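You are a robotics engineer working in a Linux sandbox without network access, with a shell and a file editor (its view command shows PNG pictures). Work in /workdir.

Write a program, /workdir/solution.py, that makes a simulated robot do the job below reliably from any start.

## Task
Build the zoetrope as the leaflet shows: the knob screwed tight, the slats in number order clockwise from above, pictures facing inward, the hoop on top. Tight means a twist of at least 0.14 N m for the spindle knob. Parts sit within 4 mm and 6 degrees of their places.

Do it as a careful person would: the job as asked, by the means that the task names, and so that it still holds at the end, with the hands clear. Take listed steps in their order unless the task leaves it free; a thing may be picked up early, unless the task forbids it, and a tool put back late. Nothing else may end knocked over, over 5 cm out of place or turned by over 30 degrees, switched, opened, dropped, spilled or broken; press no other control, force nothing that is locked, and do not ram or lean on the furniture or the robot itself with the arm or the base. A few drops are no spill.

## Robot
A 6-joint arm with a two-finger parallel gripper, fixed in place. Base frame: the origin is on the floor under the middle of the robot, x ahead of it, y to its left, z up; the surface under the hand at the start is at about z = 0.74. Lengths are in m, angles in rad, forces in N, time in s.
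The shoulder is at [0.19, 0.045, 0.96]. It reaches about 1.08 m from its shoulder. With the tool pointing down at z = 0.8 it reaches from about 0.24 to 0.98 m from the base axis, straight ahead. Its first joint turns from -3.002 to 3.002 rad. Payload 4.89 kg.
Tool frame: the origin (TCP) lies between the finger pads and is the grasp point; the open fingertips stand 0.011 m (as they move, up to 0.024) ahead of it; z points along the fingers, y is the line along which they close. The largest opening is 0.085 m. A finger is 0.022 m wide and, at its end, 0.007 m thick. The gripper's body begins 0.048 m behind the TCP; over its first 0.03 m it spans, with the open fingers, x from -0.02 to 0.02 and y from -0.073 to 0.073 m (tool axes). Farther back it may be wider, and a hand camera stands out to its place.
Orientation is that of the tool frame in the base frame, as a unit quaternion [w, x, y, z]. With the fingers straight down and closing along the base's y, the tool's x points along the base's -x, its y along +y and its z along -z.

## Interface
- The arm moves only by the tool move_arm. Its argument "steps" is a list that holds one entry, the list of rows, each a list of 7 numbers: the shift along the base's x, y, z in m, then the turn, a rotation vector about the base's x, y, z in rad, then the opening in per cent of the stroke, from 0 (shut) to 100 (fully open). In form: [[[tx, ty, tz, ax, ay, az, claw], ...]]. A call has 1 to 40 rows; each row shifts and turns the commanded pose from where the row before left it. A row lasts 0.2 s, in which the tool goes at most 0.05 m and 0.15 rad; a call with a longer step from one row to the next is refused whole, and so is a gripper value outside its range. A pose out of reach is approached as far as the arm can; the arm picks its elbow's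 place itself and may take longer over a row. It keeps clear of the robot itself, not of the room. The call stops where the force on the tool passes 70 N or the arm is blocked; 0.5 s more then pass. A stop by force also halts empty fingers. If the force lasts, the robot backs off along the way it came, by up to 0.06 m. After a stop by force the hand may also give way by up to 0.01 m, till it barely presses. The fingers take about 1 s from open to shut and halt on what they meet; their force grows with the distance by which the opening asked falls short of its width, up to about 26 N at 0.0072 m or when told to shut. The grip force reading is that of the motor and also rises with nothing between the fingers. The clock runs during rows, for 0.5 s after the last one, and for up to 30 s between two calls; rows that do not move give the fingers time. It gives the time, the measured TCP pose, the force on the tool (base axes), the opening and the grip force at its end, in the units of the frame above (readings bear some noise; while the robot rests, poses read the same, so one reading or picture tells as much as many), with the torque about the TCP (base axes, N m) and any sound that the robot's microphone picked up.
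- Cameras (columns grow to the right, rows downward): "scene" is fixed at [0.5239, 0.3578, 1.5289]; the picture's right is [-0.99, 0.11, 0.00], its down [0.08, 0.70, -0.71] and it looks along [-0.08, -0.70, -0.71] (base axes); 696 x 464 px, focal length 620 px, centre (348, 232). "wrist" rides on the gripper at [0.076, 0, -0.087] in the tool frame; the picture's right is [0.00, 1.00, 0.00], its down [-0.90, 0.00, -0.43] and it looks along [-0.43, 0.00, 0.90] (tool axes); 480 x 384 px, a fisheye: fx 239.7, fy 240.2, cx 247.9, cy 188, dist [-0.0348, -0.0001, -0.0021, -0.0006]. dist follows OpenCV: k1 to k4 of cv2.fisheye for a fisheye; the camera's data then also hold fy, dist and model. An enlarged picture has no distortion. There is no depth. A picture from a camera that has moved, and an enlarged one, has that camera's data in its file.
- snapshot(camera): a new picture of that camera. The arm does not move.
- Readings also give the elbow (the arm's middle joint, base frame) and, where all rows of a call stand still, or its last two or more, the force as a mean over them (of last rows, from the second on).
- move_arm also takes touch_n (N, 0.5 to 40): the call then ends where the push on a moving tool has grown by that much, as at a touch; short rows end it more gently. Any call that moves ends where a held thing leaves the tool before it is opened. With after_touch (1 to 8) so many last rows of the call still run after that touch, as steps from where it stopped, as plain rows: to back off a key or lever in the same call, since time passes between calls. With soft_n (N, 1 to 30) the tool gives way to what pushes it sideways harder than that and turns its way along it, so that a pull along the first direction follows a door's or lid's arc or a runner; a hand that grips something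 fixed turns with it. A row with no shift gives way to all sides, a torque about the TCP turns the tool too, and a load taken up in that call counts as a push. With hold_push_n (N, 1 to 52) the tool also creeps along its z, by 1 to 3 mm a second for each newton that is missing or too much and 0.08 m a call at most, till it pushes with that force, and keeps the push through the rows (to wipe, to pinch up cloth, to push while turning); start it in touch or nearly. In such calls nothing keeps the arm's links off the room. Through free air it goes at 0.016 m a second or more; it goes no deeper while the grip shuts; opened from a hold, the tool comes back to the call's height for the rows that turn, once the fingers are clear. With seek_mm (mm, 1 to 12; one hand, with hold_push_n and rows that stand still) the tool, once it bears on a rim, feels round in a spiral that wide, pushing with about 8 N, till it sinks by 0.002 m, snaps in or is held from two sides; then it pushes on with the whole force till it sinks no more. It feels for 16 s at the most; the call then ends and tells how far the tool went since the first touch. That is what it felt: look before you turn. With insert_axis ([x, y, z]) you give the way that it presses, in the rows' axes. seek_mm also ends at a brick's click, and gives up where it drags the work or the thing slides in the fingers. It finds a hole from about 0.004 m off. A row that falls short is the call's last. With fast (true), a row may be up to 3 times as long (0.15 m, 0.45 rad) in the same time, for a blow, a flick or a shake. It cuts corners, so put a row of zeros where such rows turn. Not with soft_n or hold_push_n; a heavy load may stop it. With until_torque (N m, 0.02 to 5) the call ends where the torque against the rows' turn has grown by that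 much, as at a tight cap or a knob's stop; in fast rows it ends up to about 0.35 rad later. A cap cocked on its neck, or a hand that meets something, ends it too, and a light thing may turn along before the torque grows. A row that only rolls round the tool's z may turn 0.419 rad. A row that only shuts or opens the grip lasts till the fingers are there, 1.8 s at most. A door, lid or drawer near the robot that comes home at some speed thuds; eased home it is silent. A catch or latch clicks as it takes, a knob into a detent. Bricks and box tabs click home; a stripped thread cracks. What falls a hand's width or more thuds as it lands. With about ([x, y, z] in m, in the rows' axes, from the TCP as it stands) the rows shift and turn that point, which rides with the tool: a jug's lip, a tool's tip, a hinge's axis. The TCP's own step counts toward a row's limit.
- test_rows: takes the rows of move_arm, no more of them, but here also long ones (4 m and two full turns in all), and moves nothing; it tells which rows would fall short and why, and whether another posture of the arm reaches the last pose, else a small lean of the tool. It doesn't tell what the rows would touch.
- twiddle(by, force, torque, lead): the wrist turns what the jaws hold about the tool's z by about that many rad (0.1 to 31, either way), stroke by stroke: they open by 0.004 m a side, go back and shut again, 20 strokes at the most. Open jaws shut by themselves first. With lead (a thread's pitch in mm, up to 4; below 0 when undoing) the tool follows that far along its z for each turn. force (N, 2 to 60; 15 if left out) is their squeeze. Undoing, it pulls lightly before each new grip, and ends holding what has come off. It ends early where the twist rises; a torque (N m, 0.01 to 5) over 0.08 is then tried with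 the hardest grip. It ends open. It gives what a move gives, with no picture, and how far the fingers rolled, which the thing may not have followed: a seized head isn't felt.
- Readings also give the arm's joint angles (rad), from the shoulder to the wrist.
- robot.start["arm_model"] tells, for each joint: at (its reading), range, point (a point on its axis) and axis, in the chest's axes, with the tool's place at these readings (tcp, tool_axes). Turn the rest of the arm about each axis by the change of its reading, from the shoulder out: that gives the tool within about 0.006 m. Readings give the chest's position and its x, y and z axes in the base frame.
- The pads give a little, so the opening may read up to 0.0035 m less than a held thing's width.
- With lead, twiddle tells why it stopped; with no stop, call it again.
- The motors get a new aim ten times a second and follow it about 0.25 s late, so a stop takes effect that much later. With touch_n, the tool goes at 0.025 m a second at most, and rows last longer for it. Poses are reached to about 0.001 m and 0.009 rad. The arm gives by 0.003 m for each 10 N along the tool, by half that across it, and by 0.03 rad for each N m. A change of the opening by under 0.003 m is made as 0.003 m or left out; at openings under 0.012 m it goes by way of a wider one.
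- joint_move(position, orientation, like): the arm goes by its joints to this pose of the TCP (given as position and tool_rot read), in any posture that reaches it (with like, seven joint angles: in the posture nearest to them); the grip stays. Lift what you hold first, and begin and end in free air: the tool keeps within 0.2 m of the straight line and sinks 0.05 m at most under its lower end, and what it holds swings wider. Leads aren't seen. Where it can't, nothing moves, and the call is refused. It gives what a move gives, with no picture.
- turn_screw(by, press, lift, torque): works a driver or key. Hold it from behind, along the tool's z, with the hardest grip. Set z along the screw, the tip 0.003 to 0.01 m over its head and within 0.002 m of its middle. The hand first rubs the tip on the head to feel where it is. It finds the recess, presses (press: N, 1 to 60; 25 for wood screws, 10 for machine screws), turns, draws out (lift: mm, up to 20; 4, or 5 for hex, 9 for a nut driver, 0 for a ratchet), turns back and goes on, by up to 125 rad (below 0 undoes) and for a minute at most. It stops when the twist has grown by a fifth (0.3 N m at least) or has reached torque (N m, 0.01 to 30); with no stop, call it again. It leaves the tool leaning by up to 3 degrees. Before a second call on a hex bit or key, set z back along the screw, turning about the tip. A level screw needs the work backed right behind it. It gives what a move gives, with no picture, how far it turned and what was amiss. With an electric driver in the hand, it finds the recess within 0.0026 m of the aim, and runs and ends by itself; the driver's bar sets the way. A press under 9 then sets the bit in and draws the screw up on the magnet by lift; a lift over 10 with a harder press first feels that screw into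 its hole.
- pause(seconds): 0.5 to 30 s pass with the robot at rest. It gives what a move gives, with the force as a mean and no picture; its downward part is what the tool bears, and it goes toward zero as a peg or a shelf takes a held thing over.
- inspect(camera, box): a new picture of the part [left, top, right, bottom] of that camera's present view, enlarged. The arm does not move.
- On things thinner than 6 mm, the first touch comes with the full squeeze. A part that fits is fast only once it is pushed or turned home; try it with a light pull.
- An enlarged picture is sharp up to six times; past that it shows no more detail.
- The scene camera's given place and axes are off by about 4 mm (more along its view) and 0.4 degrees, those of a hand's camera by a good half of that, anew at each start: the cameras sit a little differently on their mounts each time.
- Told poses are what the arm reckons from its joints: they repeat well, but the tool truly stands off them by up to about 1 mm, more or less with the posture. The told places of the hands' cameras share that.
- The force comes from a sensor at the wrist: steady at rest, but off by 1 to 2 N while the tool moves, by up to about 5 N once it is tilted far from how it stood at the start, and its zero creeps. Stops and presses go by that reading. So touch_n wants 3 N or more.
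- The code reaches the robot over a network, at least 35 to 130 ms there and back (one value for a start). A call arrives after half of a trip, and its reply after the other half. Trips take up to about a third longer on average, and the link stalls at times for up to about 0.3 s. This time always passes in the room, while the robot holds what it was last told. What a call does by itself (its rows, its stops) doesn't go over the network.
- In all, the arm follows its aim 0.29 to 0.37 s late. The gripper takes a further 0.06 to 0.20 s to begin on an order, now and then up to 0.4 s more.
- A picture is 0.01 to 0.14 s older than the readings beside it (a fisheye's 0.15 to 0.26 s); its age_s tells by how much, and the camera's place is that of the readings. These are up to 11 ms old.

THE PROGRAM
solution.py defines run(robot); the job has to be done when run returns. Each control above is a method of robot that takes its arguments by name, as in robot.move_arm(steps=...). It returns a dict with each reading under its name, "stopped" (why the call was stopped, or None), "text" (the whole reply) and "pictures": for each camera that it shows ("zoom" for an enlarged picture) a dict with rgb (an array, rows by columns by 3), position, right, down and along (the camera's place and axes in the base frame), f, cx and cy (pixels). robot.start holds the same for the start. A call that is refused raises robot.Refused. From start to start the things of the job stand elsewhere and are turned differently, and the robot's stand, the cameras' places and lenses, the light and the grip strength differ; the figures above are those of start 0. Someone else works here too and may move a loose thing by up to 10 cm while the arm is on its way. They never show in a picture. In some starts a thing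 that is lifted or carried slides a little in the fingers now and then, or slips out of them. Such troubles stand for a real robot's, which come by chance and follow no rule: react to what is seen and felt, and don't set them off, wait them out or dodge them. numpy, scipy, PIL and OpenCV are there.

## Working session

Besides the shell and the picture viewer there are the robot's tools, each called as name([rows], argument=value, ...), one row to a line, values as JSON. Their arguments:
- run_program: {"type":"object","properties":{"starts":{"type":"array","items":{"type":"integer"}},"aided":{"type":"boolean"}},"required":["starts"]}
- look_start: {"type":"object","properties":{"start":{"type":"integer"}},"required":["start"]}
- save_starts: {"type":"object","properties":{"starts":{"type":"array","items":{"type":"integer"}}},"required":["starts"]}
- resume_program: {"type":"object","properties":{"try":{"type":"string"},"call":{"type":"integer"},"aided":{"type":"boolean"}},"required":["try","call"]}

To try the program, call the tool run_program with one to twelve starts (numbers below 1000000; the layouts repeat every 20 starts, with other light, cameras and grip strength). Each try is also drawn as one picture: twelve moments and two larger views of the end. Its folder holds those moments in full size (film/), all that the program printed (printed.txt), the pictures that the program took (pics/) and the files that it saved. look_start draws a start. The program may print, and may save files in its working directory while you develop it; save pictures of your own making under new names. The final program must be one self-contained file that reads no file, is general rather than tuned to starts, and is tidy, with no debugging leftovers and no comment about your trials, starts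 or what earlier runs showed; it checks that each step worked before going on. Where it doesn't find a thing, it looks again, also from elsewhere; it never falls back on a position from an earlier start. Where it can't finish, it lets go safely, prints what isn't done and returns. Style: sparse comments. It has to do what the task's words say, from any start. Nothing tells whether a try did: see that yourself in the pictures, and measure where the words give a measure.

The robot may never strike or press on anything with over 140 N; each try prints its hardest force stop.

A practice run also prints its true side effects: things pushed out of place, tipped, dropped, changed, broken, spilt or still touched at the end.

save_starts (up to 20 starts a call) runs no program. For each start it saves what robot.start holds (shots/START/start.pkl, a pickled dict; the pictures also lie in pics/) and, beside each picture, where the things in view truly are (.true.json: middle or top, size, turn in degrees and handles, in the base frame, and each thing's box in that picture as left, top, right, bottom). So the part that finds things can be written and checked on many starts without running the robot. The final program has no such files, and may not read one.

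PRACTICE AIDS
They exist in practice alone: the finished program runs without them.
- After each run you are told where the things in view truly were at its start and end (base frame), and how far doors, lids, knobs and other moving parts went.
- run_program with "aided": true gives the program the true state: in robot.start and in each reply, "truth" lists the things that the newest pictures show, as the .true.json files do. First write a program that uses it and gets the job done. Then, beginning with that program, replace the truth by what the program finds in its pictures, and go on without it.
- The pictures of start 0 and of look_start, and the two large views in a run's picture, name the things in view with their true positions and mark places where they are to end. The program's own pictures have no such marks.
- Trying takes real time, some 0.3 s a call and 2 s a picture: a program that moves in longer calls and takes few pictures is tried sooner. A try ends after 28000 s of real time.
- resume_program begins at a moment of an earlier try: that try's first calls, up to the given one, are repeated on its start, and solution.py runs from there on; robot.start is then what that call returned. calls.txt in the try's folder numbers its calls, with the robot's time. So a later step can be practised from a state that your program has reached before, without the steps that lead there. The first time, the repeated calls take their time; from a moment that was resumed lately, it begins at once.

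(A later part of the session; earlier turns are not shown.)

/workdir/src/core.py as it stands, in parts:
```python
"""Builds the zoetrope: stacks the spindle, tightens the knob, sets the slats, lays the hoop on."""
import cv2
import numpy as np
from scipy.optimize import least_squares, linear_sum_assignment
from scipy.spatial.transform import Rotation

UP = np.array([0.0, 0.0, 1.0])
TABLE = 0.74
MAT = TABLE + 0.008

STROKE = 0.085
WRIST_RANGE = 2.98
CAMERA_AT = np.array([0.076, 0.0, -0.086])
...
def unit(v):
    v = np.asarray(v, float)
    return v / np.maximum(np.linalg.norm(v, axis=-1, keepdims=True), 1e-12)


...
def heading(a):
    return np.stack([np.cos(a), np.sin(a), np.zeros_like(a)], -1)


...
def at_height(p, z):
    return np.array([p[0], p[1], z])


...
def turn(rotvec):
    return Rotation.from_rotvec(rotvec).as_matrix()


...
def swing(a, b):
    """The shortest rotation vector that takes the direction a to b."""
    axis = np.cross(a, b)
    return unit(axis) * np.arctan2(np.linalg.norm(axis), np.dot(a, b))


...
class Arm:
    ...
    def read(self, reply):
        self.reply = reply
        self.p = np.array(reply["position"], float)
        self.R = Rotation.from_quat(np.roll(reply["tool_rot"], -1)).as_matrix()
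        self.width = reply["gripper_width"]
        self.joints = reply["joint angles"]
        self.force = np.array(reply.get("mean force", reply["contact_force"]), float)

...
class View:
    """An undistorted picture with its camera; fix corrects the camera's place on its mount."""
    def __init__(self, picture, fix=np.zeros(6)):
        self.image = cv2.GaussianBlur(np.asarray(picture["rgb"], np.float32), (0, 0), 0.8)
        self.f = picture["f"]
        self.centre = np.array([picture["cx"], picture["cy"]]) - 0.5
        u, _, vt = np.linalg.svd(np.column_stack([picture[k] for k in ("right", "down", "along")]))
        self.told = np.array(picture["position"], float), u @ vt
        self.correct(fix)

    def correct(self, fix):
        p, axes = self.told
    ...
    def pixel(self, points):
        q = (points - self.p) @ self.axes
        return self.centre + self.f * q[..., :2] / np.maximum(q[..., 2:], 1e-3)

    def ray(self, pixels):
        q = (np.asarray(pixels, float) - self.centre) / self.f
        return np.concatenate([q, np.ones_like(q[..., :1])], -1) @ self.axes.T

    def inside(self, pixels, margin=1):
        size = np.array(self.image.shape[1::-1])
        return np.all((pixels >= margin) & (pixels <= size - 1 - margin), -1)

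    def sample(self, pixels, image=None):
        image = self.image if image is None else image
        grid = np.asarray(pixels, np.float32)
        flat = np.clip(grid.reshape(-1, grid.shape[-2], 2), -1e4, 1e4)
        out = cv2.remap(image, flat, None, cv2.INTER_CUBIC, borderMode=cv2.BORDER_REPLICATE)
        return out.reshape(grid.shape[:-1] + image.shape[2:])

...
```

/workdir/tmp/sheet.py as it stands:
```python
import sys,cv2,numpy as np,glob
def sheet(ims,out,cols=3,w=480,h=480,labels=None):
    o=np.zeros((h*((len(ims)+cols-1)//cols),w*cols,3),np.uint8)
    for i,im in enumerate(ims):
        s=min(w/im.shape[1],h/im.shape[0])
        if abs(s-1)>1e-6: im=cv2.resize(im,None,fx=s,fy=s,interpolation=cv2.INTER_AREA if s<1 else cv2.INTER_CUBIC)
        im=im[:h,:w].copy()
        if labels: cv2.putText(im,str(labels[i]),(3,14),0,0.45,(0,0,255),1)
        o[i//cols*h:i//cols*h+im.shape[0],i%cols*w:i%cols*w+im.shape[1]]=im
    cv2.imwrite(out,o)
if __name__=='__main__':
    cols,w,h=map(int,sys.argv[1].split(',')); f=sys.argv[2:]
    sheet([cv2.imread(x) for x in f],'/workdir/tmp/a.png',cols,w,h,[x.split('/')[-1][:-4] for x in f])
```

View /workdir/tmp/a.png

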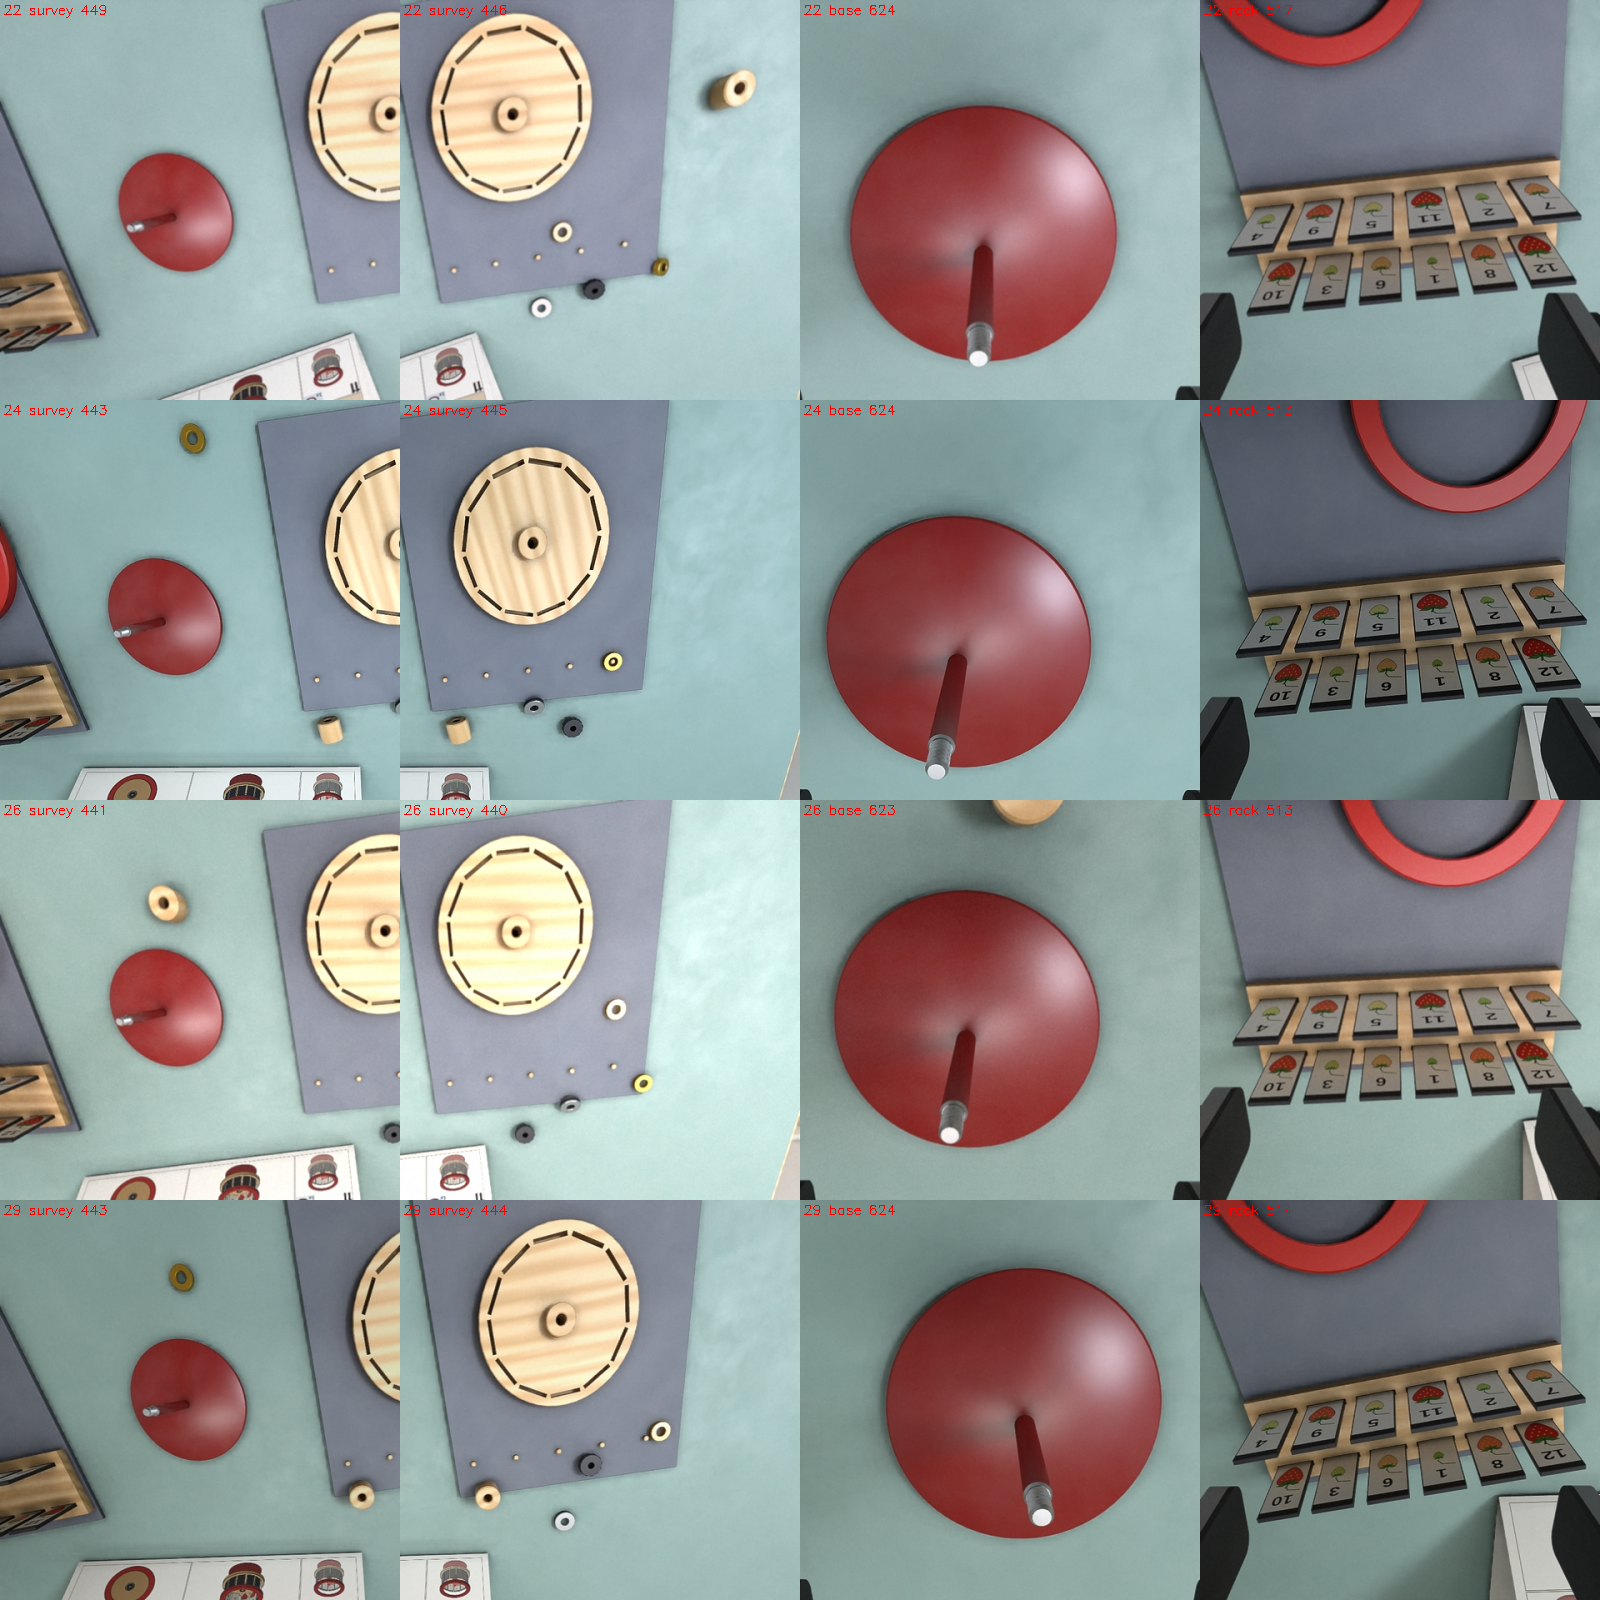

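```bash
cd /workdir && python3 - <<'E'
import pickle,sys,numpy as np,cv2,glob
sys.path.insert(0,'tmp')
from sheet import sheet
ims=[];lab=[]
for f in sorted(glob.glob('runs/011_start*/log.pkl')):
    s=f.split('start')[1][:2]
    L=pickle.load(open(f,'rb'))['pics']
    for c in L:
        if c['tag']=='part': ims.append(c['rgb'][...,::-1]); lab.append(f"{s} {c['part']['name'][:9]} {c['part']['tilt']:.0f} f{c['f']:.0f}")
print(len(ims))
sheet(ims,'tmp/a.png',9,200,200,lab)
print(L[5]['part'])
E
```

```text
67
{'name': 'wooden column', 'centre': [0.808, -0.353, 0.755], 'size': [0.032, 0.032, 0.03], 'yaw': -89.0, 'tilt': 0, 'foot_top_z': [0.74, 0.77]}
```

View /workdir/tmp/a.png

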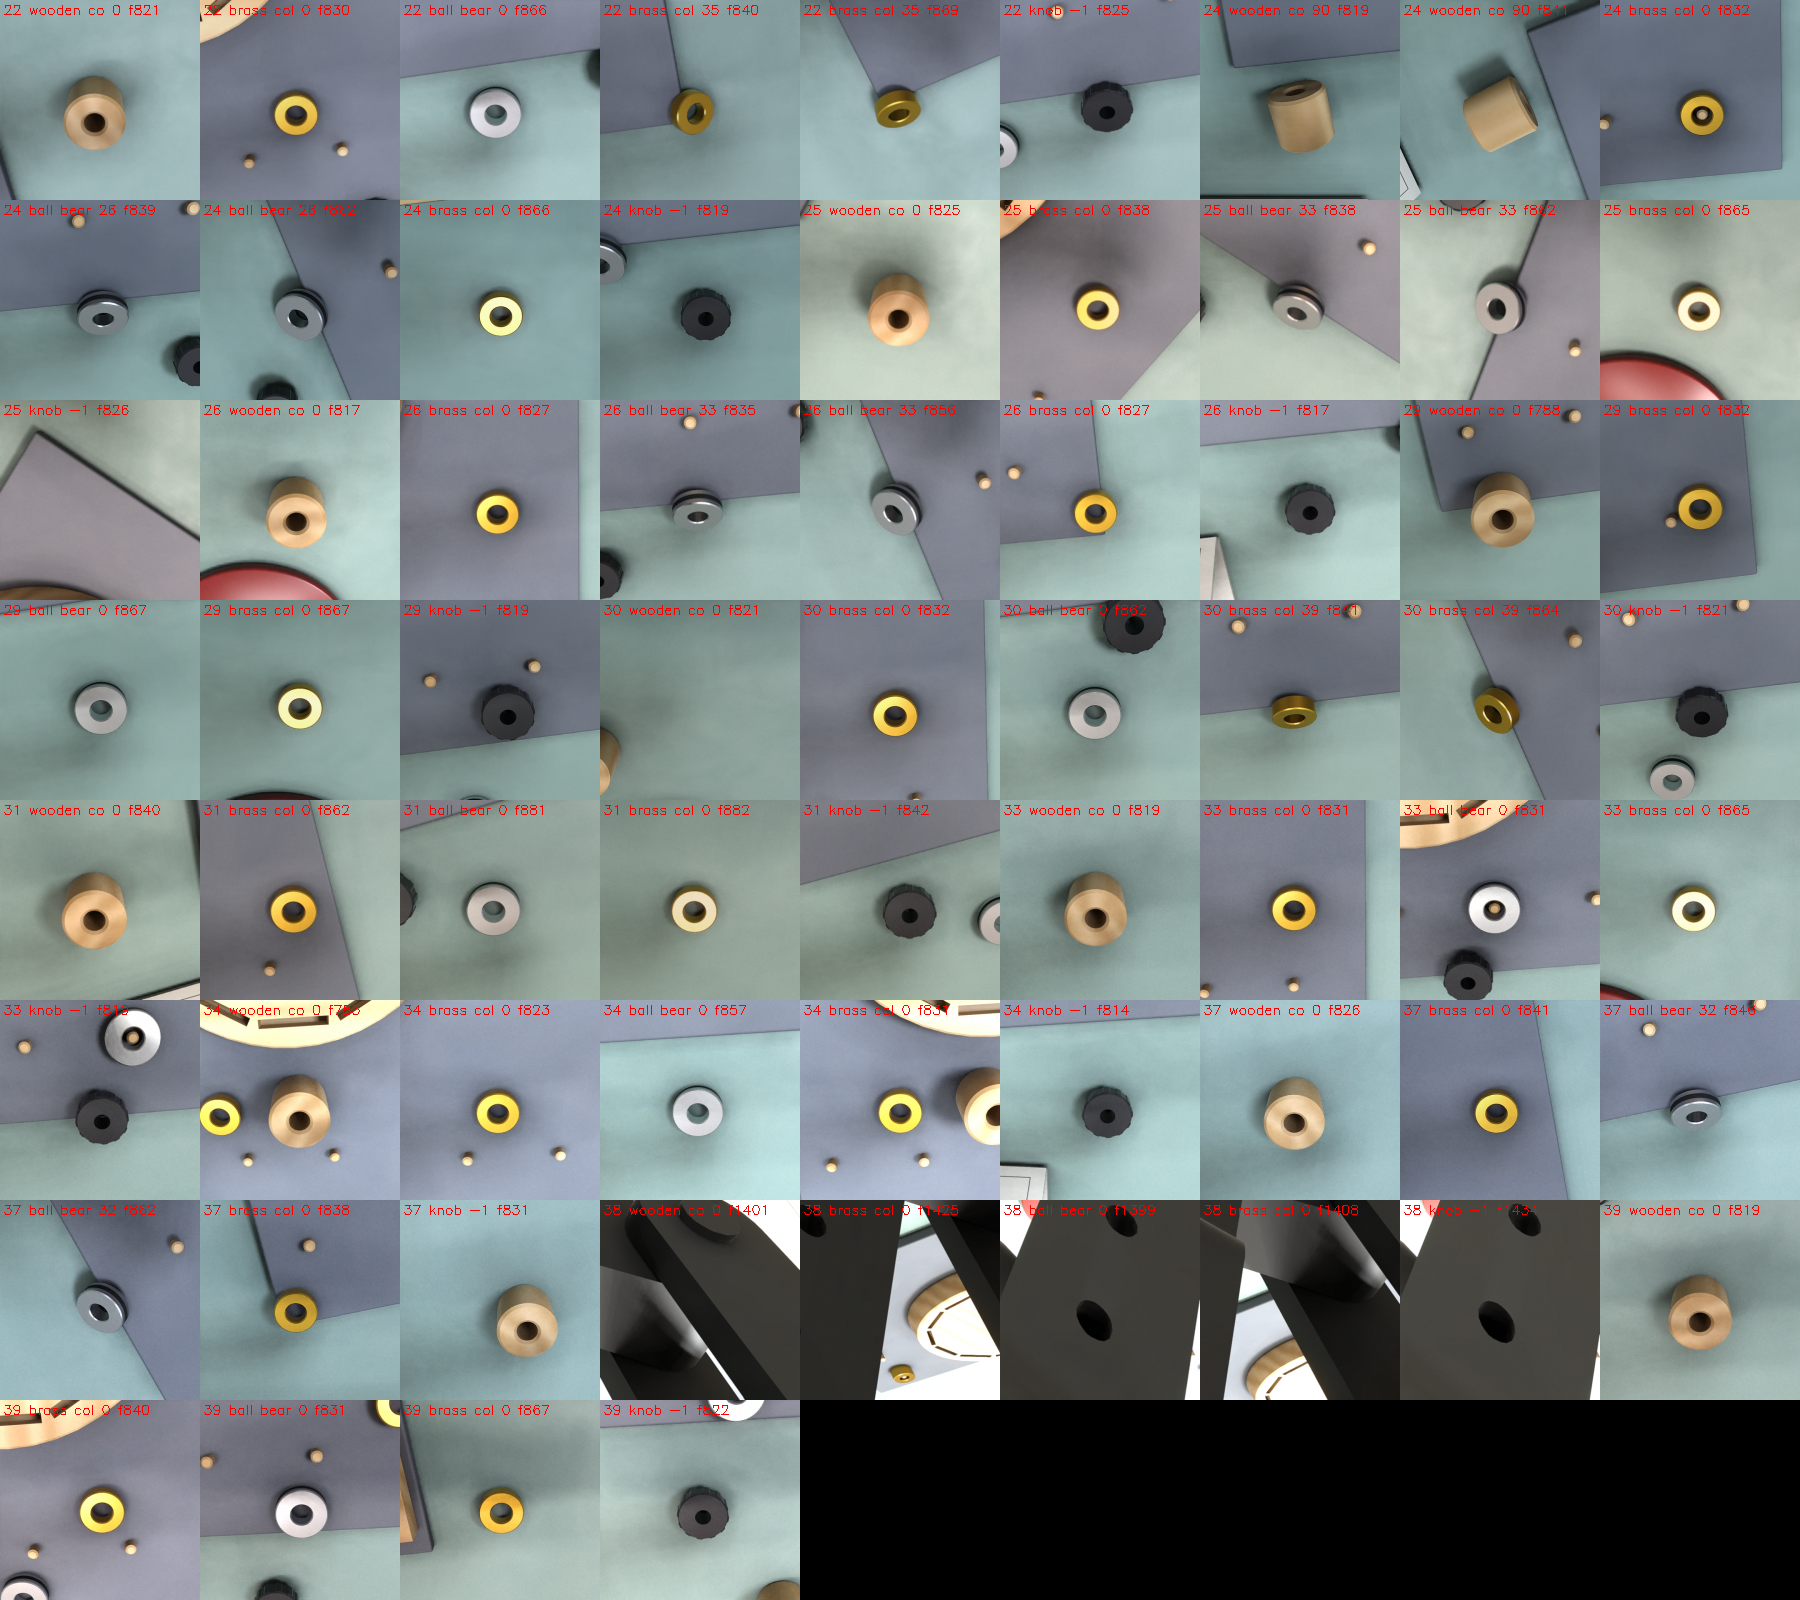

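```bash
cd /workdir && cat > src/vision.py <<'E'


# Outlines are (points, tangents, seen); seen from the camera, a shape lies left of its tangents.

def circle(centre, radius, axis=UP, n=48):
    outward = heading(np.arange(n) * 2 * np.pi / n) @ turn(swing(UP, axis)).T
    return centre + radius * outward, np.cross(axis, outward), np.ones(n, bool)


def line(a, b, n):
    return a + np.outer((np.arange(n) + 0.5) / n, b - a), np.tile(unit(b - a), (n, 1)), np.ones(n, bool)


def box(centre, long, short, n=7):
    """A rectangle from its half sides, less its corners."""
    sides = [line(centre + s * (-0.85 * long - short), centre + s * (0.85 * long - short), n) for s in (1, -1)]
    ends = [line(centre + s * (long - 0.7 * short), centre + s * (long + 0.7 * short), 2) for s in (1, -1)]
    return join(*sides, *ends)


def join(*outlines):
    return tuple(np.concatenate(part) for part in zip(*outlines))


def normals_in(view, points, tangents):
    at = view.pixel(points)
    along = unit(view.pixel(points + 1e-4 * tangents) - at)
    return at, along[..., ::-1] * [-1, 1]


def trace(view, outline, reach, shade):
    """The strongest edge across each point of an outline; shade is the change of colour outward."""
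    at, normals = normals_in(view, *outline[:2])
    steps = np.arange(-reach - 1, reach + 1.01, 0.5)
    profile = view.sample(at[:, None] + normals[:, None] * steps[:, None])
    slope = profile[:, 2:] - profile[:, :-2]
    slope = np.linalg.norm(slope, axis=-1) / np.sqrt(3) if shade is None else slope @ shade
    peak, rows = np.argmax(slope[:, 1:-1], 1) + 1, np.arange(len(at))
    before, top, after = (slope[rows, peak + k] for k in (-1, 0, 1))
    offset = steps[peak + 1] + np.clip(0.25 * (before - after) / np.minimum(before - 2 * top + after, -1e-6), -0.5, 0.5)
    seen = outline[2] & view.inside(at, reach + 2)
    return at + normals * offset[:, None], normals, seen, seen & (top > 2.5)


def fit(views, model, guess, spread, reaches, shade=None):
    """Fits model(x, view), an outline, to the edges; gives x and the share of it that is found."""
    guess = np.array(guess, float)
    x, stiffness = guess.copy(), (0.5 / np.asarray(spread, float)) ** 2
    for reach in reaches:
        traces = [trace(view, model(x, view), reach, shade) for view in views]
        seen, clear = (np.concatenate([t[k] for t in traces]) for k in (2, 3))

        def misses(y):
            outlines = [model(y, view)[0] for view in views]
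            return np.concatenate([((v.pixel(o) - t[0]) * t[1]).sum(1) for v, o, t in zip(views, outlines, traces)])

        first = misses(x)
        slopes = np.stack([(misses(x + d) - first) / 1e-6 for d in 1e-6 * np.eye(len(x))], 1)
        miss = first
        for scale in np.geomspace(reach, max(0.5, reach / 5), 8):
            weighted = slopes.T * clear / (1 + (miss / scale) ** 2)
            step = -np.linalg.solve(weighted @ slopes + np.diag(stiffness), weighted @ first + stiffness * (x - guess))
            miss = first + slopes @ step
        x += step
    return x, float(np.sum(clear & (np.abs(miss) < 1)) / max(seen.sum(), 0.3 * len(seen)))


def search(view, outline, reach, step):
    """Slides an outline about in the level; gives its best agreement with the edges, and the shift."""
    points, tangents = outline[0][outline[2]], outline[1][outline[2]]
    at, normals = normals_in(view, points, tangents)
    g = np.arange(-round(reach / step), round(reach / step) + 1) * step
    shifts = np.stack(np.meshgrid(g, g, [0.0]), -1).reshape(-1, 3)
    blur = max(1, round(0.5 * step * view.f / np.linalg.norm(points.mean(0) - view.p)))
    pixels = view.pixel(points + shifts[:, None])
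    doubled = np.column_stack([normals[:, 0] ** 2 - normals[:, 1] ** 2, 2 * normals[:, 0] * normals[:, 1]])
    scores = ((view.sample(pixels, view.grain(blur)) * doubled).sum(-1) * view.inside(pixels)).mean(1)
    return float(scores.max()), shifts[scores.argmax()]


def tipped(x):
    return turn([x[0], x[1], 0.0])[:, 2]


def ring_outline(kind, centre, axis, eye):
    axis = axis if (eye - centre) @ axis > 0 else -axis
    half = axis * (kind.height / 2 - 0.0003)
    points, tangents, _ = circle(centre - half, kind.radius, axis, 32)
    rim = points, tangents, ((points - centre + half) * unit(eye - points)).sum(1) > 0.15 * kind.radius
    side = kind.radius * unit(np.cross(axis, eye - centre))
    n = round(kind.height / 0.005)
    walls = [line(centre + s * side - half, centre + s * side + half, n) for s in (1, -1)]
    steep = np.linalg.norm(np.cross(axis, unit(eye - centre))) * kind.height > 0.005
    walls = [(p, t, seen & steep) for p, t, seen in walls]
    return join(circle(centre + half, kind.radius, axis, 40), circle(centre + half, kind.hole, axis, 24), rim, *walls)


def rest_height(kind, axis):
    """How high the middle of a ring stands over its lowest point."""
    return kind.height / 2 * abs(axis[2]) + kind.radius * np.hypot(axis[0], axis[1])


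def fit_ring(views, kind, centre, axis, spread, reaches):
    frame = turn(swing(UP, axis))
    x, share = fit(views, lambda x, view: ring_outline(kind, x[:3], frame @ tipped(x[3:]), view.p),
                   [*centre, 0, 0], spread, reaches)
    return x[:3], frame @ tipped(x[3:]), share


def find_ring(view, kind, near, reach=0.008):
    """The pose of a ring that stands, leans or lies about there: middle, axis, share of it found."""
    poses = [(TABLE, UP), (MAT, UP)]
    for tilt, n in ((0.3, 8), (0.6, 12), (np.pi / 2, 24)):
        poses += [(TABLE, np.cos(tilt) * UP + np.sin(tilt) * way) for way in heading(np.arange(n) * 2 * np.pi / n)]
    poses = poses[:-12]
    tried = []
    for floor, axis in poses:
        centre = view.onto(near, floor + rest_height(kind, axis))
        score, shift = search(view, ring_outline(kind, centre, axis, view.p), reach, 0.001)
        tried.append((score, centre + shift, axis))
    tried.sort(key=lambda t: -t[0])
    fits = [fit_ring([view], kind, centre, axis, [0.003] * 3 + [0.1] * 2, (6, 4, 3, 2, 2)) for _, centre, axis in tried[:5]]
    centre, axis, share = max(fits, key=lambda f: f[2])
    return centre, axis * (1 if axis[2] >= 0 else -1), share


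def slot_outline(centre, angle):
    return box(centre + SLOT_CIRCLE * heading(angle), SLOT_LONG / 2 * heading(angle + np.pi / 2),
               -SLOT_WIDE / 2 * heading(angle))


def drum_outline(centre, yaw, tilt=(0.0, 0.0)):
    points, tangents, seen = SLOTS
    R = turn([*tilt, 0.0]) @ turn(yaw * UP)
    return centre + points @ R.T, tangents @ R.T, seen


SLOTS = join(*[slot_outline(np.zeros(3), -k * np.pi / 6) for k in range(12)])
BRIGHTER = np.ones(3) / 3
LESS_RED = np.array([-1.0, 0.5, 0.5])


def find_drum(view, near, reach=0.012):
    """The middle of the drum floor's face, the direction of one slot, and the share found."""
    tried = [(*search(view, drum_outline(near, yaw), reach, 0.002), yaw) for yaw in np.arange(12) * np.pi / 72]
    _, shift, yaw = max(tried, key=lambda t: t[0])
    x, share = fit([view], lambda x, view: drum_outline(x[:3], x[3]), [*near + shift, yaw],
                   [0.005, 0.005, 0.005, 0.05], (7, 4, 3, 2), BRIGHTER)
    return x[:3], x[3], share


def calibrate(views, centre, yaw):
    """The hand camera's offset on its mount, from views of the drum floor from several sides."""
    def model(x, view):
        view.correct(x[:6])
        return drum_outline(x[6:9], x[9])

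    x, share = fit(views, model, [0] * 6 + [*centre, yaw], [0.002] * 3 + [0.004] * 3 + [0.005] * 3 + [0.05],
                   (12, 8, 5, 3, 2, 2), BRIGHTER)
    return x[:6], x[6:9], x[9], share
E
python3 - <<'E'
import re
s=open('/workdir/src/core.py').read()
s=s.replace('''import cv2
import numpy as np
from scipy.optimize import least_squares, linear_sum_assignment
''','''from collections import namedtuple

import cv2
import numpy as np
from scipy.optimize import linear_sum_assignment
''')
s=s.replace('''STROKE = 0.085
''','''Kind = namedtuple("Kind", "name radius height hole")
COLUMN = Kind("wooden column", 0.0159, 0.030, 0.0056)
COLLAR = Kind("brass collar", 0.0119, 0.008, 0.0056)
BEARING = Kind("ball bearing", 0.0139, 0.009, 0.0056)
KNOB = Kind("knob", 0.0138, 0.017, 0.0043)
SLOT_CIRCLE, SLOT_LONG, SLOT_WIDE = 0.074, 0.0346, 0.0043

STROKE = 0.085
''')
s=s.replace('''        self.correct(fix)

    def correct''','''        self.grains = {}
        self.correct(fix)

    def correct''')
s=s.replace('''    def ray(self, pixels):
        q = (np.asarray(pixels, float) - self.centre) / self.f
        return np.concatenate([q, np.ones_like(q[..., :1])], -1) @ self.axes.T
''','''    def onto(self, point, z):
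        """Where the line of sight through the point meets the height z."""
        return self.p + (point - self.p) * (z - self.p[2]) / (point[2] - self.p[2])

    def grain(self, blur):
        """The direction of the edges, as a vector of twice their normal's angle."""
        if blur not in self.grains:
            light = np.log(self.image + 25)
            gx, gy = (cv2.Sobel(light, -1, *d, scale=1 / 8) for d in ((1, 0), (0, 1)))
            xx, yy, xy = (gx * gx).mean(-1), (gy * gy).mean(-1), (gx * gy).mean(-1)
            field = np.dstack([xx - yy, 2 * xy]) / (xx + yy + 0.025 ** 2)[..., None]
            self.grains[blur] = cv2.GaussianBlur(field, (0, 0), blur)
        return self.grains[blur]
''')
s=s.replace('''        out = cv2.remap(image, flat, None, cv2.INTER_CUBIC, borderMode''','''        out = cv2.remap(image, flat, None, cv2.INTER_LINEAR, borderMode''')
open('/workdir/src/core.py','w').write(s)
E
cat > tmp/lib.py <<'E'
import sys,pickle,glob,time,json
sys.path.insert(0,'/workdir/tmp')
from sheet import sheet
import os
for f in ('core','vision','job'):
    if os.path.exists(f'/workdir/src/{f}.py'): exec(compile(open(f'/workdir/src/{f}.py').read(),f'/workdir/src/{f}.py','exec'))
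np.set_printoptions(suppress=True,linewidth=170,precision=4)
def logs(pat='011'):
    for f in sorted(glob.glob(f'/workdir/runs/{pat}_start*/log.pkl')):
        yield int(f.split('start')[1].split('/')[0]),pickle.load(open(f,'rb'))
def draw(v,*outs,crop=None,scale=1):
    im=np.clip(v.image[...,::-1],0,255).astype(np.uint8).copy()
    if scale!=1: im=cv2.resize(im,None,fx=scale,fy=scale,interpolation=cv2.INTER_CUBIC)
    for o,col in zip(outs,[(0,0,255),(255,0,0),(0,255,0),(255,0,255)]*9):
        for p in (v.pixel(o[0][o[2]])+.5)*scale-.5: cv2.circle(im,tuple(int(round(q*16)) for q in np.clip(p,-999,9999)),20,col,-1,shift=4)
    if crop is not None:
        c=((v.pixel(crop[0]))*scale).astype(int); h=int(crop[1]*scale); im=cv2.copyMakeBorder(im,h,h,h,h,0)[max(c[1],0):c[1]+2*h,max(c[0],0):c[0]+2*h]
    return im
E
cat > tmp/t1.py <<'E'
from lib import *
FIX={}
for s,L in logs():
    if s in(25,38): continue
    t=time.time()
    V=[View(c) for c in L['pics'] if c['tag']=='drum']
    c,yaw,sh=find_drum(V[0],L['D']+[.005,-.006,0])
    fix,c2,yaw,sh2=calibrate(V,c,yaw); FIX[s]=fix
    e=[]
    for v in V:
        v.correct(fix); e.append((find_drum(v,c2,0.002)[0]-c2)*1e3)
    print(s,round(sh,2),round(sh2,2),fix*1e3,(c2-L['D'])*1e3,np.abs(e).max(0).round(2),round(time.time()-t,2))
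pickle.dump(FIX,open('/workdir/tmp/fix.pkl','wb'))
E
python3 tmp/t1.py
```

```text
22 1.0 1.0 [ 0.3976 -0.1941  0.6266  4.3831  3.7562 -2.9818] [-1.2562 -0.8895 -3.6213] [0.06 0.11 0.21] 0.1
24 1.0 1.0 [-0.4074 -2.2675  0.6098  0.8919 -2.3969 -0.7902] [-0.1805  0.0159 -4.9302] [0.05 0.06 0.08] 0.09
26 1.0 1.0 [ 0.7545 -0.625  -2.0606  3.2572  3.1728 -3.7233] [ 1.0329 -1.355  -5.4915] [0.03 0.05 0.05] 0.09
29 1.0 1.0 [-2.7783  3.2223  0.3893  4.8451  5.0109 -5.9034] [ 0.1175 -0.0248  0.2565] [0.05 0.03 0.26] 0.09
30 1.0 1.0 [ 1.1733  0.6133  0.0345  1.9093  2.8412 -3.2433] [-0.1502  0.161   1.6897] [0.03 0.03 0.06] 0.09
31 1.0 1.0 [ 0.9928  0.9296  0.8469 -4.1075  0.2361  8.3566] [ 0.6808 -1.0572 -0.3266] [0.   0.02 0.14] 0.09
33 1.0 1.0 [ 4.0604  1.1065  0.5309 -0.8793 -5.7344  5.8232] [ 0.642   1.4448 -2.0364] [0.01 0.06 0.25] 0.09
34 1.0 1.0 [-0.365   0.1058 -0.1116  3.4254  3.35    1.3744] [ 0.4259  0.2572 -3.8833] [0.05 0.05 0.03] 0.09
37 1.0 1.0 [ 0.2558 -2.331  -0.0186  0.4165 -3.8219 -4.7804] [ 0.5845  0.4609 -7.9438] [0.06 0.08 0.13] 0.09
39 1.0 1.0 [-1.9427  1.3448 -0.5872  1.018   1.4494 -1.2077] [-0.023  -0.1832  1.6967] [0.05 0.07 0.12] 0.09
```

```bash
cd /workdir && cat > tmp/t1.py <<'E'
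from lib import *
FIX={}
for s,L in logs():
    if s in(25,38): continue
    V=[View(c) for c in L['pics'] if c['tag']=='drum']
    c,yaw,sh=find_drum(V[0],L['D']+[.005,-.006,0])
    def model(x, view):
        view.correct(x[:6]); return drum_outline(x[6:9], x[9])
    x,sh=fit(V,model,[0]*6+[*c[:2],0.766,yaw],[0.003]*3+[0.005]*3+[0.005]*2+[1e-6,0.05],(12,8,5,3,2,2),BRIGHTER)
    fix=FIX[s]=x[:6]
    S=[View(c,fix) for c in L['pics'] if c['tag']=='survey']
    d=(find_drum(S[1],x[6:9],0.002)[0]-x[6:9])*1e3
    v=[View(c,fix) for c in L['pics'] if c['tag']=='base'][0]
    B=at_height(L['B'],0.7495); sc,shift=search(v,circle(B,0.07),0.03,0.002)
    b,sh2=fit([v],lambda x,v:circle(x,0.07,n=90),B+shift,[.005]*3,(8,4,3,2,2),LESS_RED)
    b2,sh3=fit([S[0]],lambda x,v:circle(x,0.07,n=90),b,[.005]*3,(8,4,3,2,2),LESS_RED)
    t,sh4=fit([v],lambda x,v:circle(x,0.003,n=24),at_height(b,0.861),[.002,.002,1e-6],(6,4,3,2,2))
    print(s,round(sh,2),fix*1e3,'drum far',d.round(1),'base z',round(b[2],4),round(sh2,2),'far',((b2-b)*1e3).round(1),'tip',((t-b)[:2]*1e3).round(2),round(sh4,2))
pickle.dump(FIX,open('/workdir/tmp/fix.pkl','wb'))
E
python3 tmp/t1.py
```

```text
22 1.0 [ 0.3695  1.3575 -2.6372  4.3385  3.9268 -3.2881] drum far [-0.3 -0.9 -0.4] base z 0.7482 0.97 far [ 1.5 -1.6 -0.5] tip [-0.13  0.35] 1.0
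24 1.0 [-0.3897 -0.1719 -3.8484  0.8109 -2.489  -0.5829] drum far [-0.2  0.   0.3] base z 0.7486 0.97 far [0.6 0.4 0.7] tip [-0.05  0.13] 1.0
26 1.0 [ 0.7372  1.7499 -7.0211  3.3099  3.2829 -4.1673] drum far [ 0.4 -0.5 -0.5] base z 0.7479 1.0 far [0.3 0.3 0.1] tip [-0.07  0.59] 1.0
29 1.0 [-2.8425  3.1446  0.623   4.9868  5.3152 -6.3886] drum far [-1.7  0.3  0.2] base z 0.7481 1.0 far [ 0.9 -1.1  0.3] tip [-0.04  0.12] 1.0
30 1.0 [ 1.1725 -0.1117  1.5609  1.9119  2.8426 -3.2708] drum far [-0.5 -0.2  0. ] base z 0.7485 0.98 far [-0.3 -1.2  0.3] tip [-0.42  0.08] 1.0
31 1.0 [ 1.0482  1.0741  0.5503 -4.0962 -0.0382  8.9058] drum far [ 0.3  0.3 -0.1] base z 0.748 1.0 far [ 0.2  0.2 -0.4] tip [-0.22  0.01] 1.0
33 1.0 [ 4.1393  1.9893 -1.2996 -0.8527 -6.1013  6.3968] drum far [ 0.8 -0.1  0.1] base z 0.748 0.98 far [-1.1  1.6  0. ] tip [-0.08  0.27] 1.0
34 1.0 [-0.4392  1.7811 -3.6146  3.4278  3.6964  0.7991] drum far [ 0.1  0.  -0.3] base z 0.7485 1.0 far [ 1.2 -0.3 -0.5] tip [-0.08  0.14] 1.0
37 1.0 [ 0.1917  1.0454 -7.1925  0.2963 -3.5559 -5.3982] drum far [-0.7  1.   0.4] base z 0.7483 1.0 far [-0.4  0.8  0.4] tip [-0.41 -0.12] 1.0
39 1.0 [-1.9844  0.6128  0.9413  1.0124  1.6425 -1.4878] drum far [ 0.6  0.2 -0.1] base z 0.7478 1.0 far [ 1.3  0.2 -0.9] tip [-0.3   0.26] 1.0
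```

```bash
cd /workdir && cat > tmp/t2.py <<'E'
from lib import *
FIX=pickle.load(open('/workdir/tmp/fix.pkl','rb')); KINDS={k.name:k for k in (COLUMN,COLLAR,BEARING,KNOB)}
ims=[];lab=[]
for s,L in logs():
    if s not in FIX: continue
    for c in L['pics']:
        if c['tag']!='part': continue
        t=time.time(); v=View(c,FIX[s]); k=KINDS[c['part']['name']]; C=np.array(c['part']['centre'])
        p,a,sh=find_ring(v,k,C+[.002,-.003,0]); dt=time.time()-t
        others=[round(find_ring(v,o,C)[2],2) for o in KINDS.values() if o is not k]
        print(s,k.name[:9].ljust(9),c['part']['tilt'],'->',round(np.degrees(np.arccos(a[2])),1),((p-C)*1e3).round(1),'floor',round(p[2]-rest_height(k,a),4),round(sh,2),others,round(dt,2))
        ims.append(draw(v,ring_outline(k,p,a,v.p),crop=(p,120))); lab.append(f'{s} {sh:.2f}')
sheet(ims,'/workdir/tmp/a.png',8,240,240,lab)
E
python3 tmp/t2.py
```

```text
22 wooden co 0 -> 1.0 [-1.  -1.2  1.2] floor 0.7409 0.91 [0.58, 0.56, 0.58] 0.13
22 brass col 0 -> 2.2 [ 1.2 -2.8 -2.6] floor 0.7449 0.68 [0.26, 0.45, 0.47] 0.12
22 ball bear 0 -> 11.3 [ 0.6 -3.1 -2.1] floor 0.7348 0.63 [0.39, 0.92, 0.59] 0.12
22 brass col 35 -> 34.5 [-2.  -2.3  2. ] floor 0.742 0.82 [0.27, 0.34, 0.36] 0.12
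22 brass col 35 -> 33.9 [-0.6 -1.2  0.4] floor 0.7404 0.77 [0.27, 0.59, 0.32] 0.12
22 knob      -1 -> 15.9 [ 2.1  5.3 -1.8] floor 0.7413 0.61 [0.34, 0.29, 0.4] 0.12
24 wooden co 90 -> 89.8 [-1.9  2.5  4.1] floor 0.7432 0.69 [0.8, 0.73, 0.74] 0.12
24 wooden co 90 -> 89.4 [-0.8 -0.6  3.8] floor 0.7428 0.59 [0.6, 0.46, 0.49] 0.12
24 brass col 0 -> 3.9 [ 0.8 -1.4 -1.7] floor 0.7455 0.81 [0.25, 0.48, 0.45] 0.13
24 ball bear 26 -> 24.9 [ 1.1 -0.7 -0.2] floor 0.7399 0.77 [0.28, 0.41, 0.42] 0.12
24 ball bear 26 -> 25.0 [ 1.2  0.1 -0.5] floor 0.7396 0.85 [0.4, 0.42, 0.4] 0.12
24 brass col 0 -> 4.1 [ 0.8 -1.7 -0.9] floor 0.7382 0.52 [0.34, 0.44, 0.46] 0.12
24 knob      -1 -> 3.3 [  5.3  -2.5 -10.5] floor 0.7352 0.62 [0.31, 0.43, 0.44] 0.12
26 wooden co 0 -> 0.8 [ 0.1 -1.3  1.3] floor 0.7411 0.85 [0.42, 0.57, 0.58] 0.12
26 brass col 0 -> 2.6 [ 2.3 -2.3 -2.3] floor 0.7451 0.68 [0.32, 0.48, 0.63] 0.12
26 ball bear 33 -> 31.7 [ 1.6 -1.3 -0.3] floor 0.7396 0.64 [0.33, 0.38, 0.3] 0.12
26 ball bear 33 -> 31.4 [ 1.3 -0.2 -0.3] floor 0.7396 0.77 [0.37, 0.36, 0.45] 0.12
26 brass col 0 -> 1.7 [ 1.8 -3.3 -3.2] floor 0.7445 0.65 [0.27, 0.36, 0.5] 0.12
26 knob      -1 -> 6.9 [ 7.7  2.1 -9.7] floor 0.7352 0.6 [0.32, 0.3, 0.47] 0.12
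29 wooden co 0 -> 1.1 [ 0.2 -0.1  1.4] floor 0.7492 0.85 [0.38, 0.48, 0.49] 0.12
29 brass col 0 -> 3.1 [ 0.8 -1.5 -2.2] floor 0.7452 0.7 [0.26, 0.44, 0.47] 0.12
29 ball bear 0 -> 10.1 [ 1.3 -2.1 -1.7] floor 0.7354 0.68 [0.36, 0.95, 0.59] 0.12
29 brass col 0 -> 4.3 [-0.2 -1.3 -1.5] floor 0.7377 0.62 [0.31, 0.42, 0.41] 0.12
29 knob      -1 -> 1.8 [ 5.8 -2.1 -4.9] floor 0.7411 0.62 [0.32, 0.46, 0.43] 0.12
30 wooden co 0 -> 90.0 [2.8 1.3 0.9] floor 0.74 0.0 [0.0, 0.0, 0.0] 0.12
30 brass col 0 -> 2.8 [ 1.8 -1.4 -2.6] floor 0.7448 0.81 [0.35, 0.46, 0.46] 0.12
30 ball bear 0 -> 9.4 [ 0.7 -0.2 -1.3] floor 0.7359 0.66 [0.36, 0.97, 0.59] 0.12
30 brass col 39 -> 37.7 [ 0.2 -0.4 -0.3] floor 0.7392 0.84 [0.29, 0.46, 0.29] 0.12
30 brass col 39 -> 38.2 [-0.1  0.4  1.5] floor 0.741 0.87 [0.29, 0.51, 0.35] 0.12
30 knob      -1 -> 15.6 [1.7 4.6 0.5] floor 0.7436 0.56 [0.28, 0.33, 0.44] 0.12
31 wooden co 0 -> 1.1 [ 0.7 -0.9  1.6] floor 0.7413 0.86 [0.42, 0.49, 0.46] 0.12
31 brass col 0 -> 3.8 [ 1.5 -1.  -1. ] floor 0.7462 0.6 [0.76, 0.44, 0.49] 0.12
31 ball bear 0 -> 11.3 [ 2.2 -1.7 -2.3] floor 0.7346 0.63 [0.36, 0.97, 0.56] 0.12
31 brass col 0 -> 3.9 [ 1.5 -1.2 -0.9] floor 0.7383 0.54 [0.28, 0.47, 0.45] 0.13
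31 knob      -1 -> 2.7 [ 10.6   5.  -12.9] floor 0.733 0.65 [0.36, 0.34, 0.41] 0.12
33 wooden co 0 -> 0.8 [0.3 2.6 1.4] floor 0.7412 0.84 [0.41, 0.45, 0.54] 0.13
33 brass col 0 -> 2.7 [ 1.5  0.3 -2.4] floor 0.745 0.67 [0.3, 0.47, 0.54] 0.12
33 ball bear 0 -> 0.3 [ 1.6 -0.2 -2.9] floor 0.7445 0.73 [0.4, 0.86, 0.59] 0.12
33 brass col 0 -> 3.5 [ 1.2  0.5 -1.3] floor 0.738 0.56 [0.31, 0.37, 0.48] 0.12
33 knob      -1 -> 2.8 [ 8.3 -2.6 -5.6] floor 0.7403 0.7 [0.47, 0.46, 0.39] 0.12
34 wooden co 0 -> 0.7 [0.2 0.3 1.4] floor 0.7493 0.87 [0.42, 0.48, 0.53] 0.12
34 brass col 0 -> 2.1 [ 1.8 -2.1 -2.7] floor 0.7449 0.69 [0.37, 0.51, 0.54] 0.12
34 ball bear 0 -> 9.2 [ 1.4 -1.2 -1.1] floor 0.7363 0.61 [0.44, 0.97, 0.62] 0.12
34 brass col 0 -> 2.8 [ 1.9 -0.9 -2. ] floor 0.7454 0.69 [0.31, 0.55, 0.44] 0.12
34 knob      -1 -> 3.2 [  7.8  -1.2 -10.7] floor 0.7351 0.55 [0.3, 0.33, 0.47] 0.12
37 wooden co 0 -> 0.7 [-0.7 -1.6  1.3] floor 0.7411 0.86 [0.51, 0.51, 0.57] 0.12
37 brass col 0 -> 2.3 [ 1.  -2.4 -3.7] floor 0.7438 0.63 [0.32, 0.39, 0.51] 0.12
37 ball bear 32 -> 31.8 [ 0.1 -0.9  0.6] floor 0.7405 0.71 [0.29, 0.41, 0.34] 0.11
37 ball bear 32 -> 31.7 [-0.1 -0.4  1. ] floor 0.7409 0.8 [0.39, 0.56, 0.41] 0.12
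37 brass col 0 -> 4.3 [ 0.2 -1.7 -1.5] floor 0.7456 0.76 [0.41, 0.55, 0.49] 0.11
37 knob      -1 -> 89.7 [ 4.5  8.8 11.3] floor 0.7524 0.53 [0.4, 0.6, 0.51] 0.12
39 wooden co 0 -> 1.0 [-1.1 -0.8  1.6] floor 0.7413 0.86 [0.4, 0.46, 0.45] 0.12
39 brass col 0 -> 2.7 [ 0.5 -1.3 -2.3] floor 0.7452 0.69 [0.3, 0.42, 0.54] 0.12
39 ball bear 0 -> 0.6 [ 1.2 -2.1 -2.9] floor 0.7445 0.7 [0.34, 0.95, 0.58] 0.11
39 brass col 0 -> 4.1 [ 0.2 -1.6 -1.1] floor 0.7381 0.49 [0.3, 0.43, 0.46] 0.12
39 knob      -1 -> 1.5 [  4.4  -5.4 -12.5] floor 0.7336 0.64 [0.37, 0.52, 0.38] 0.12
```

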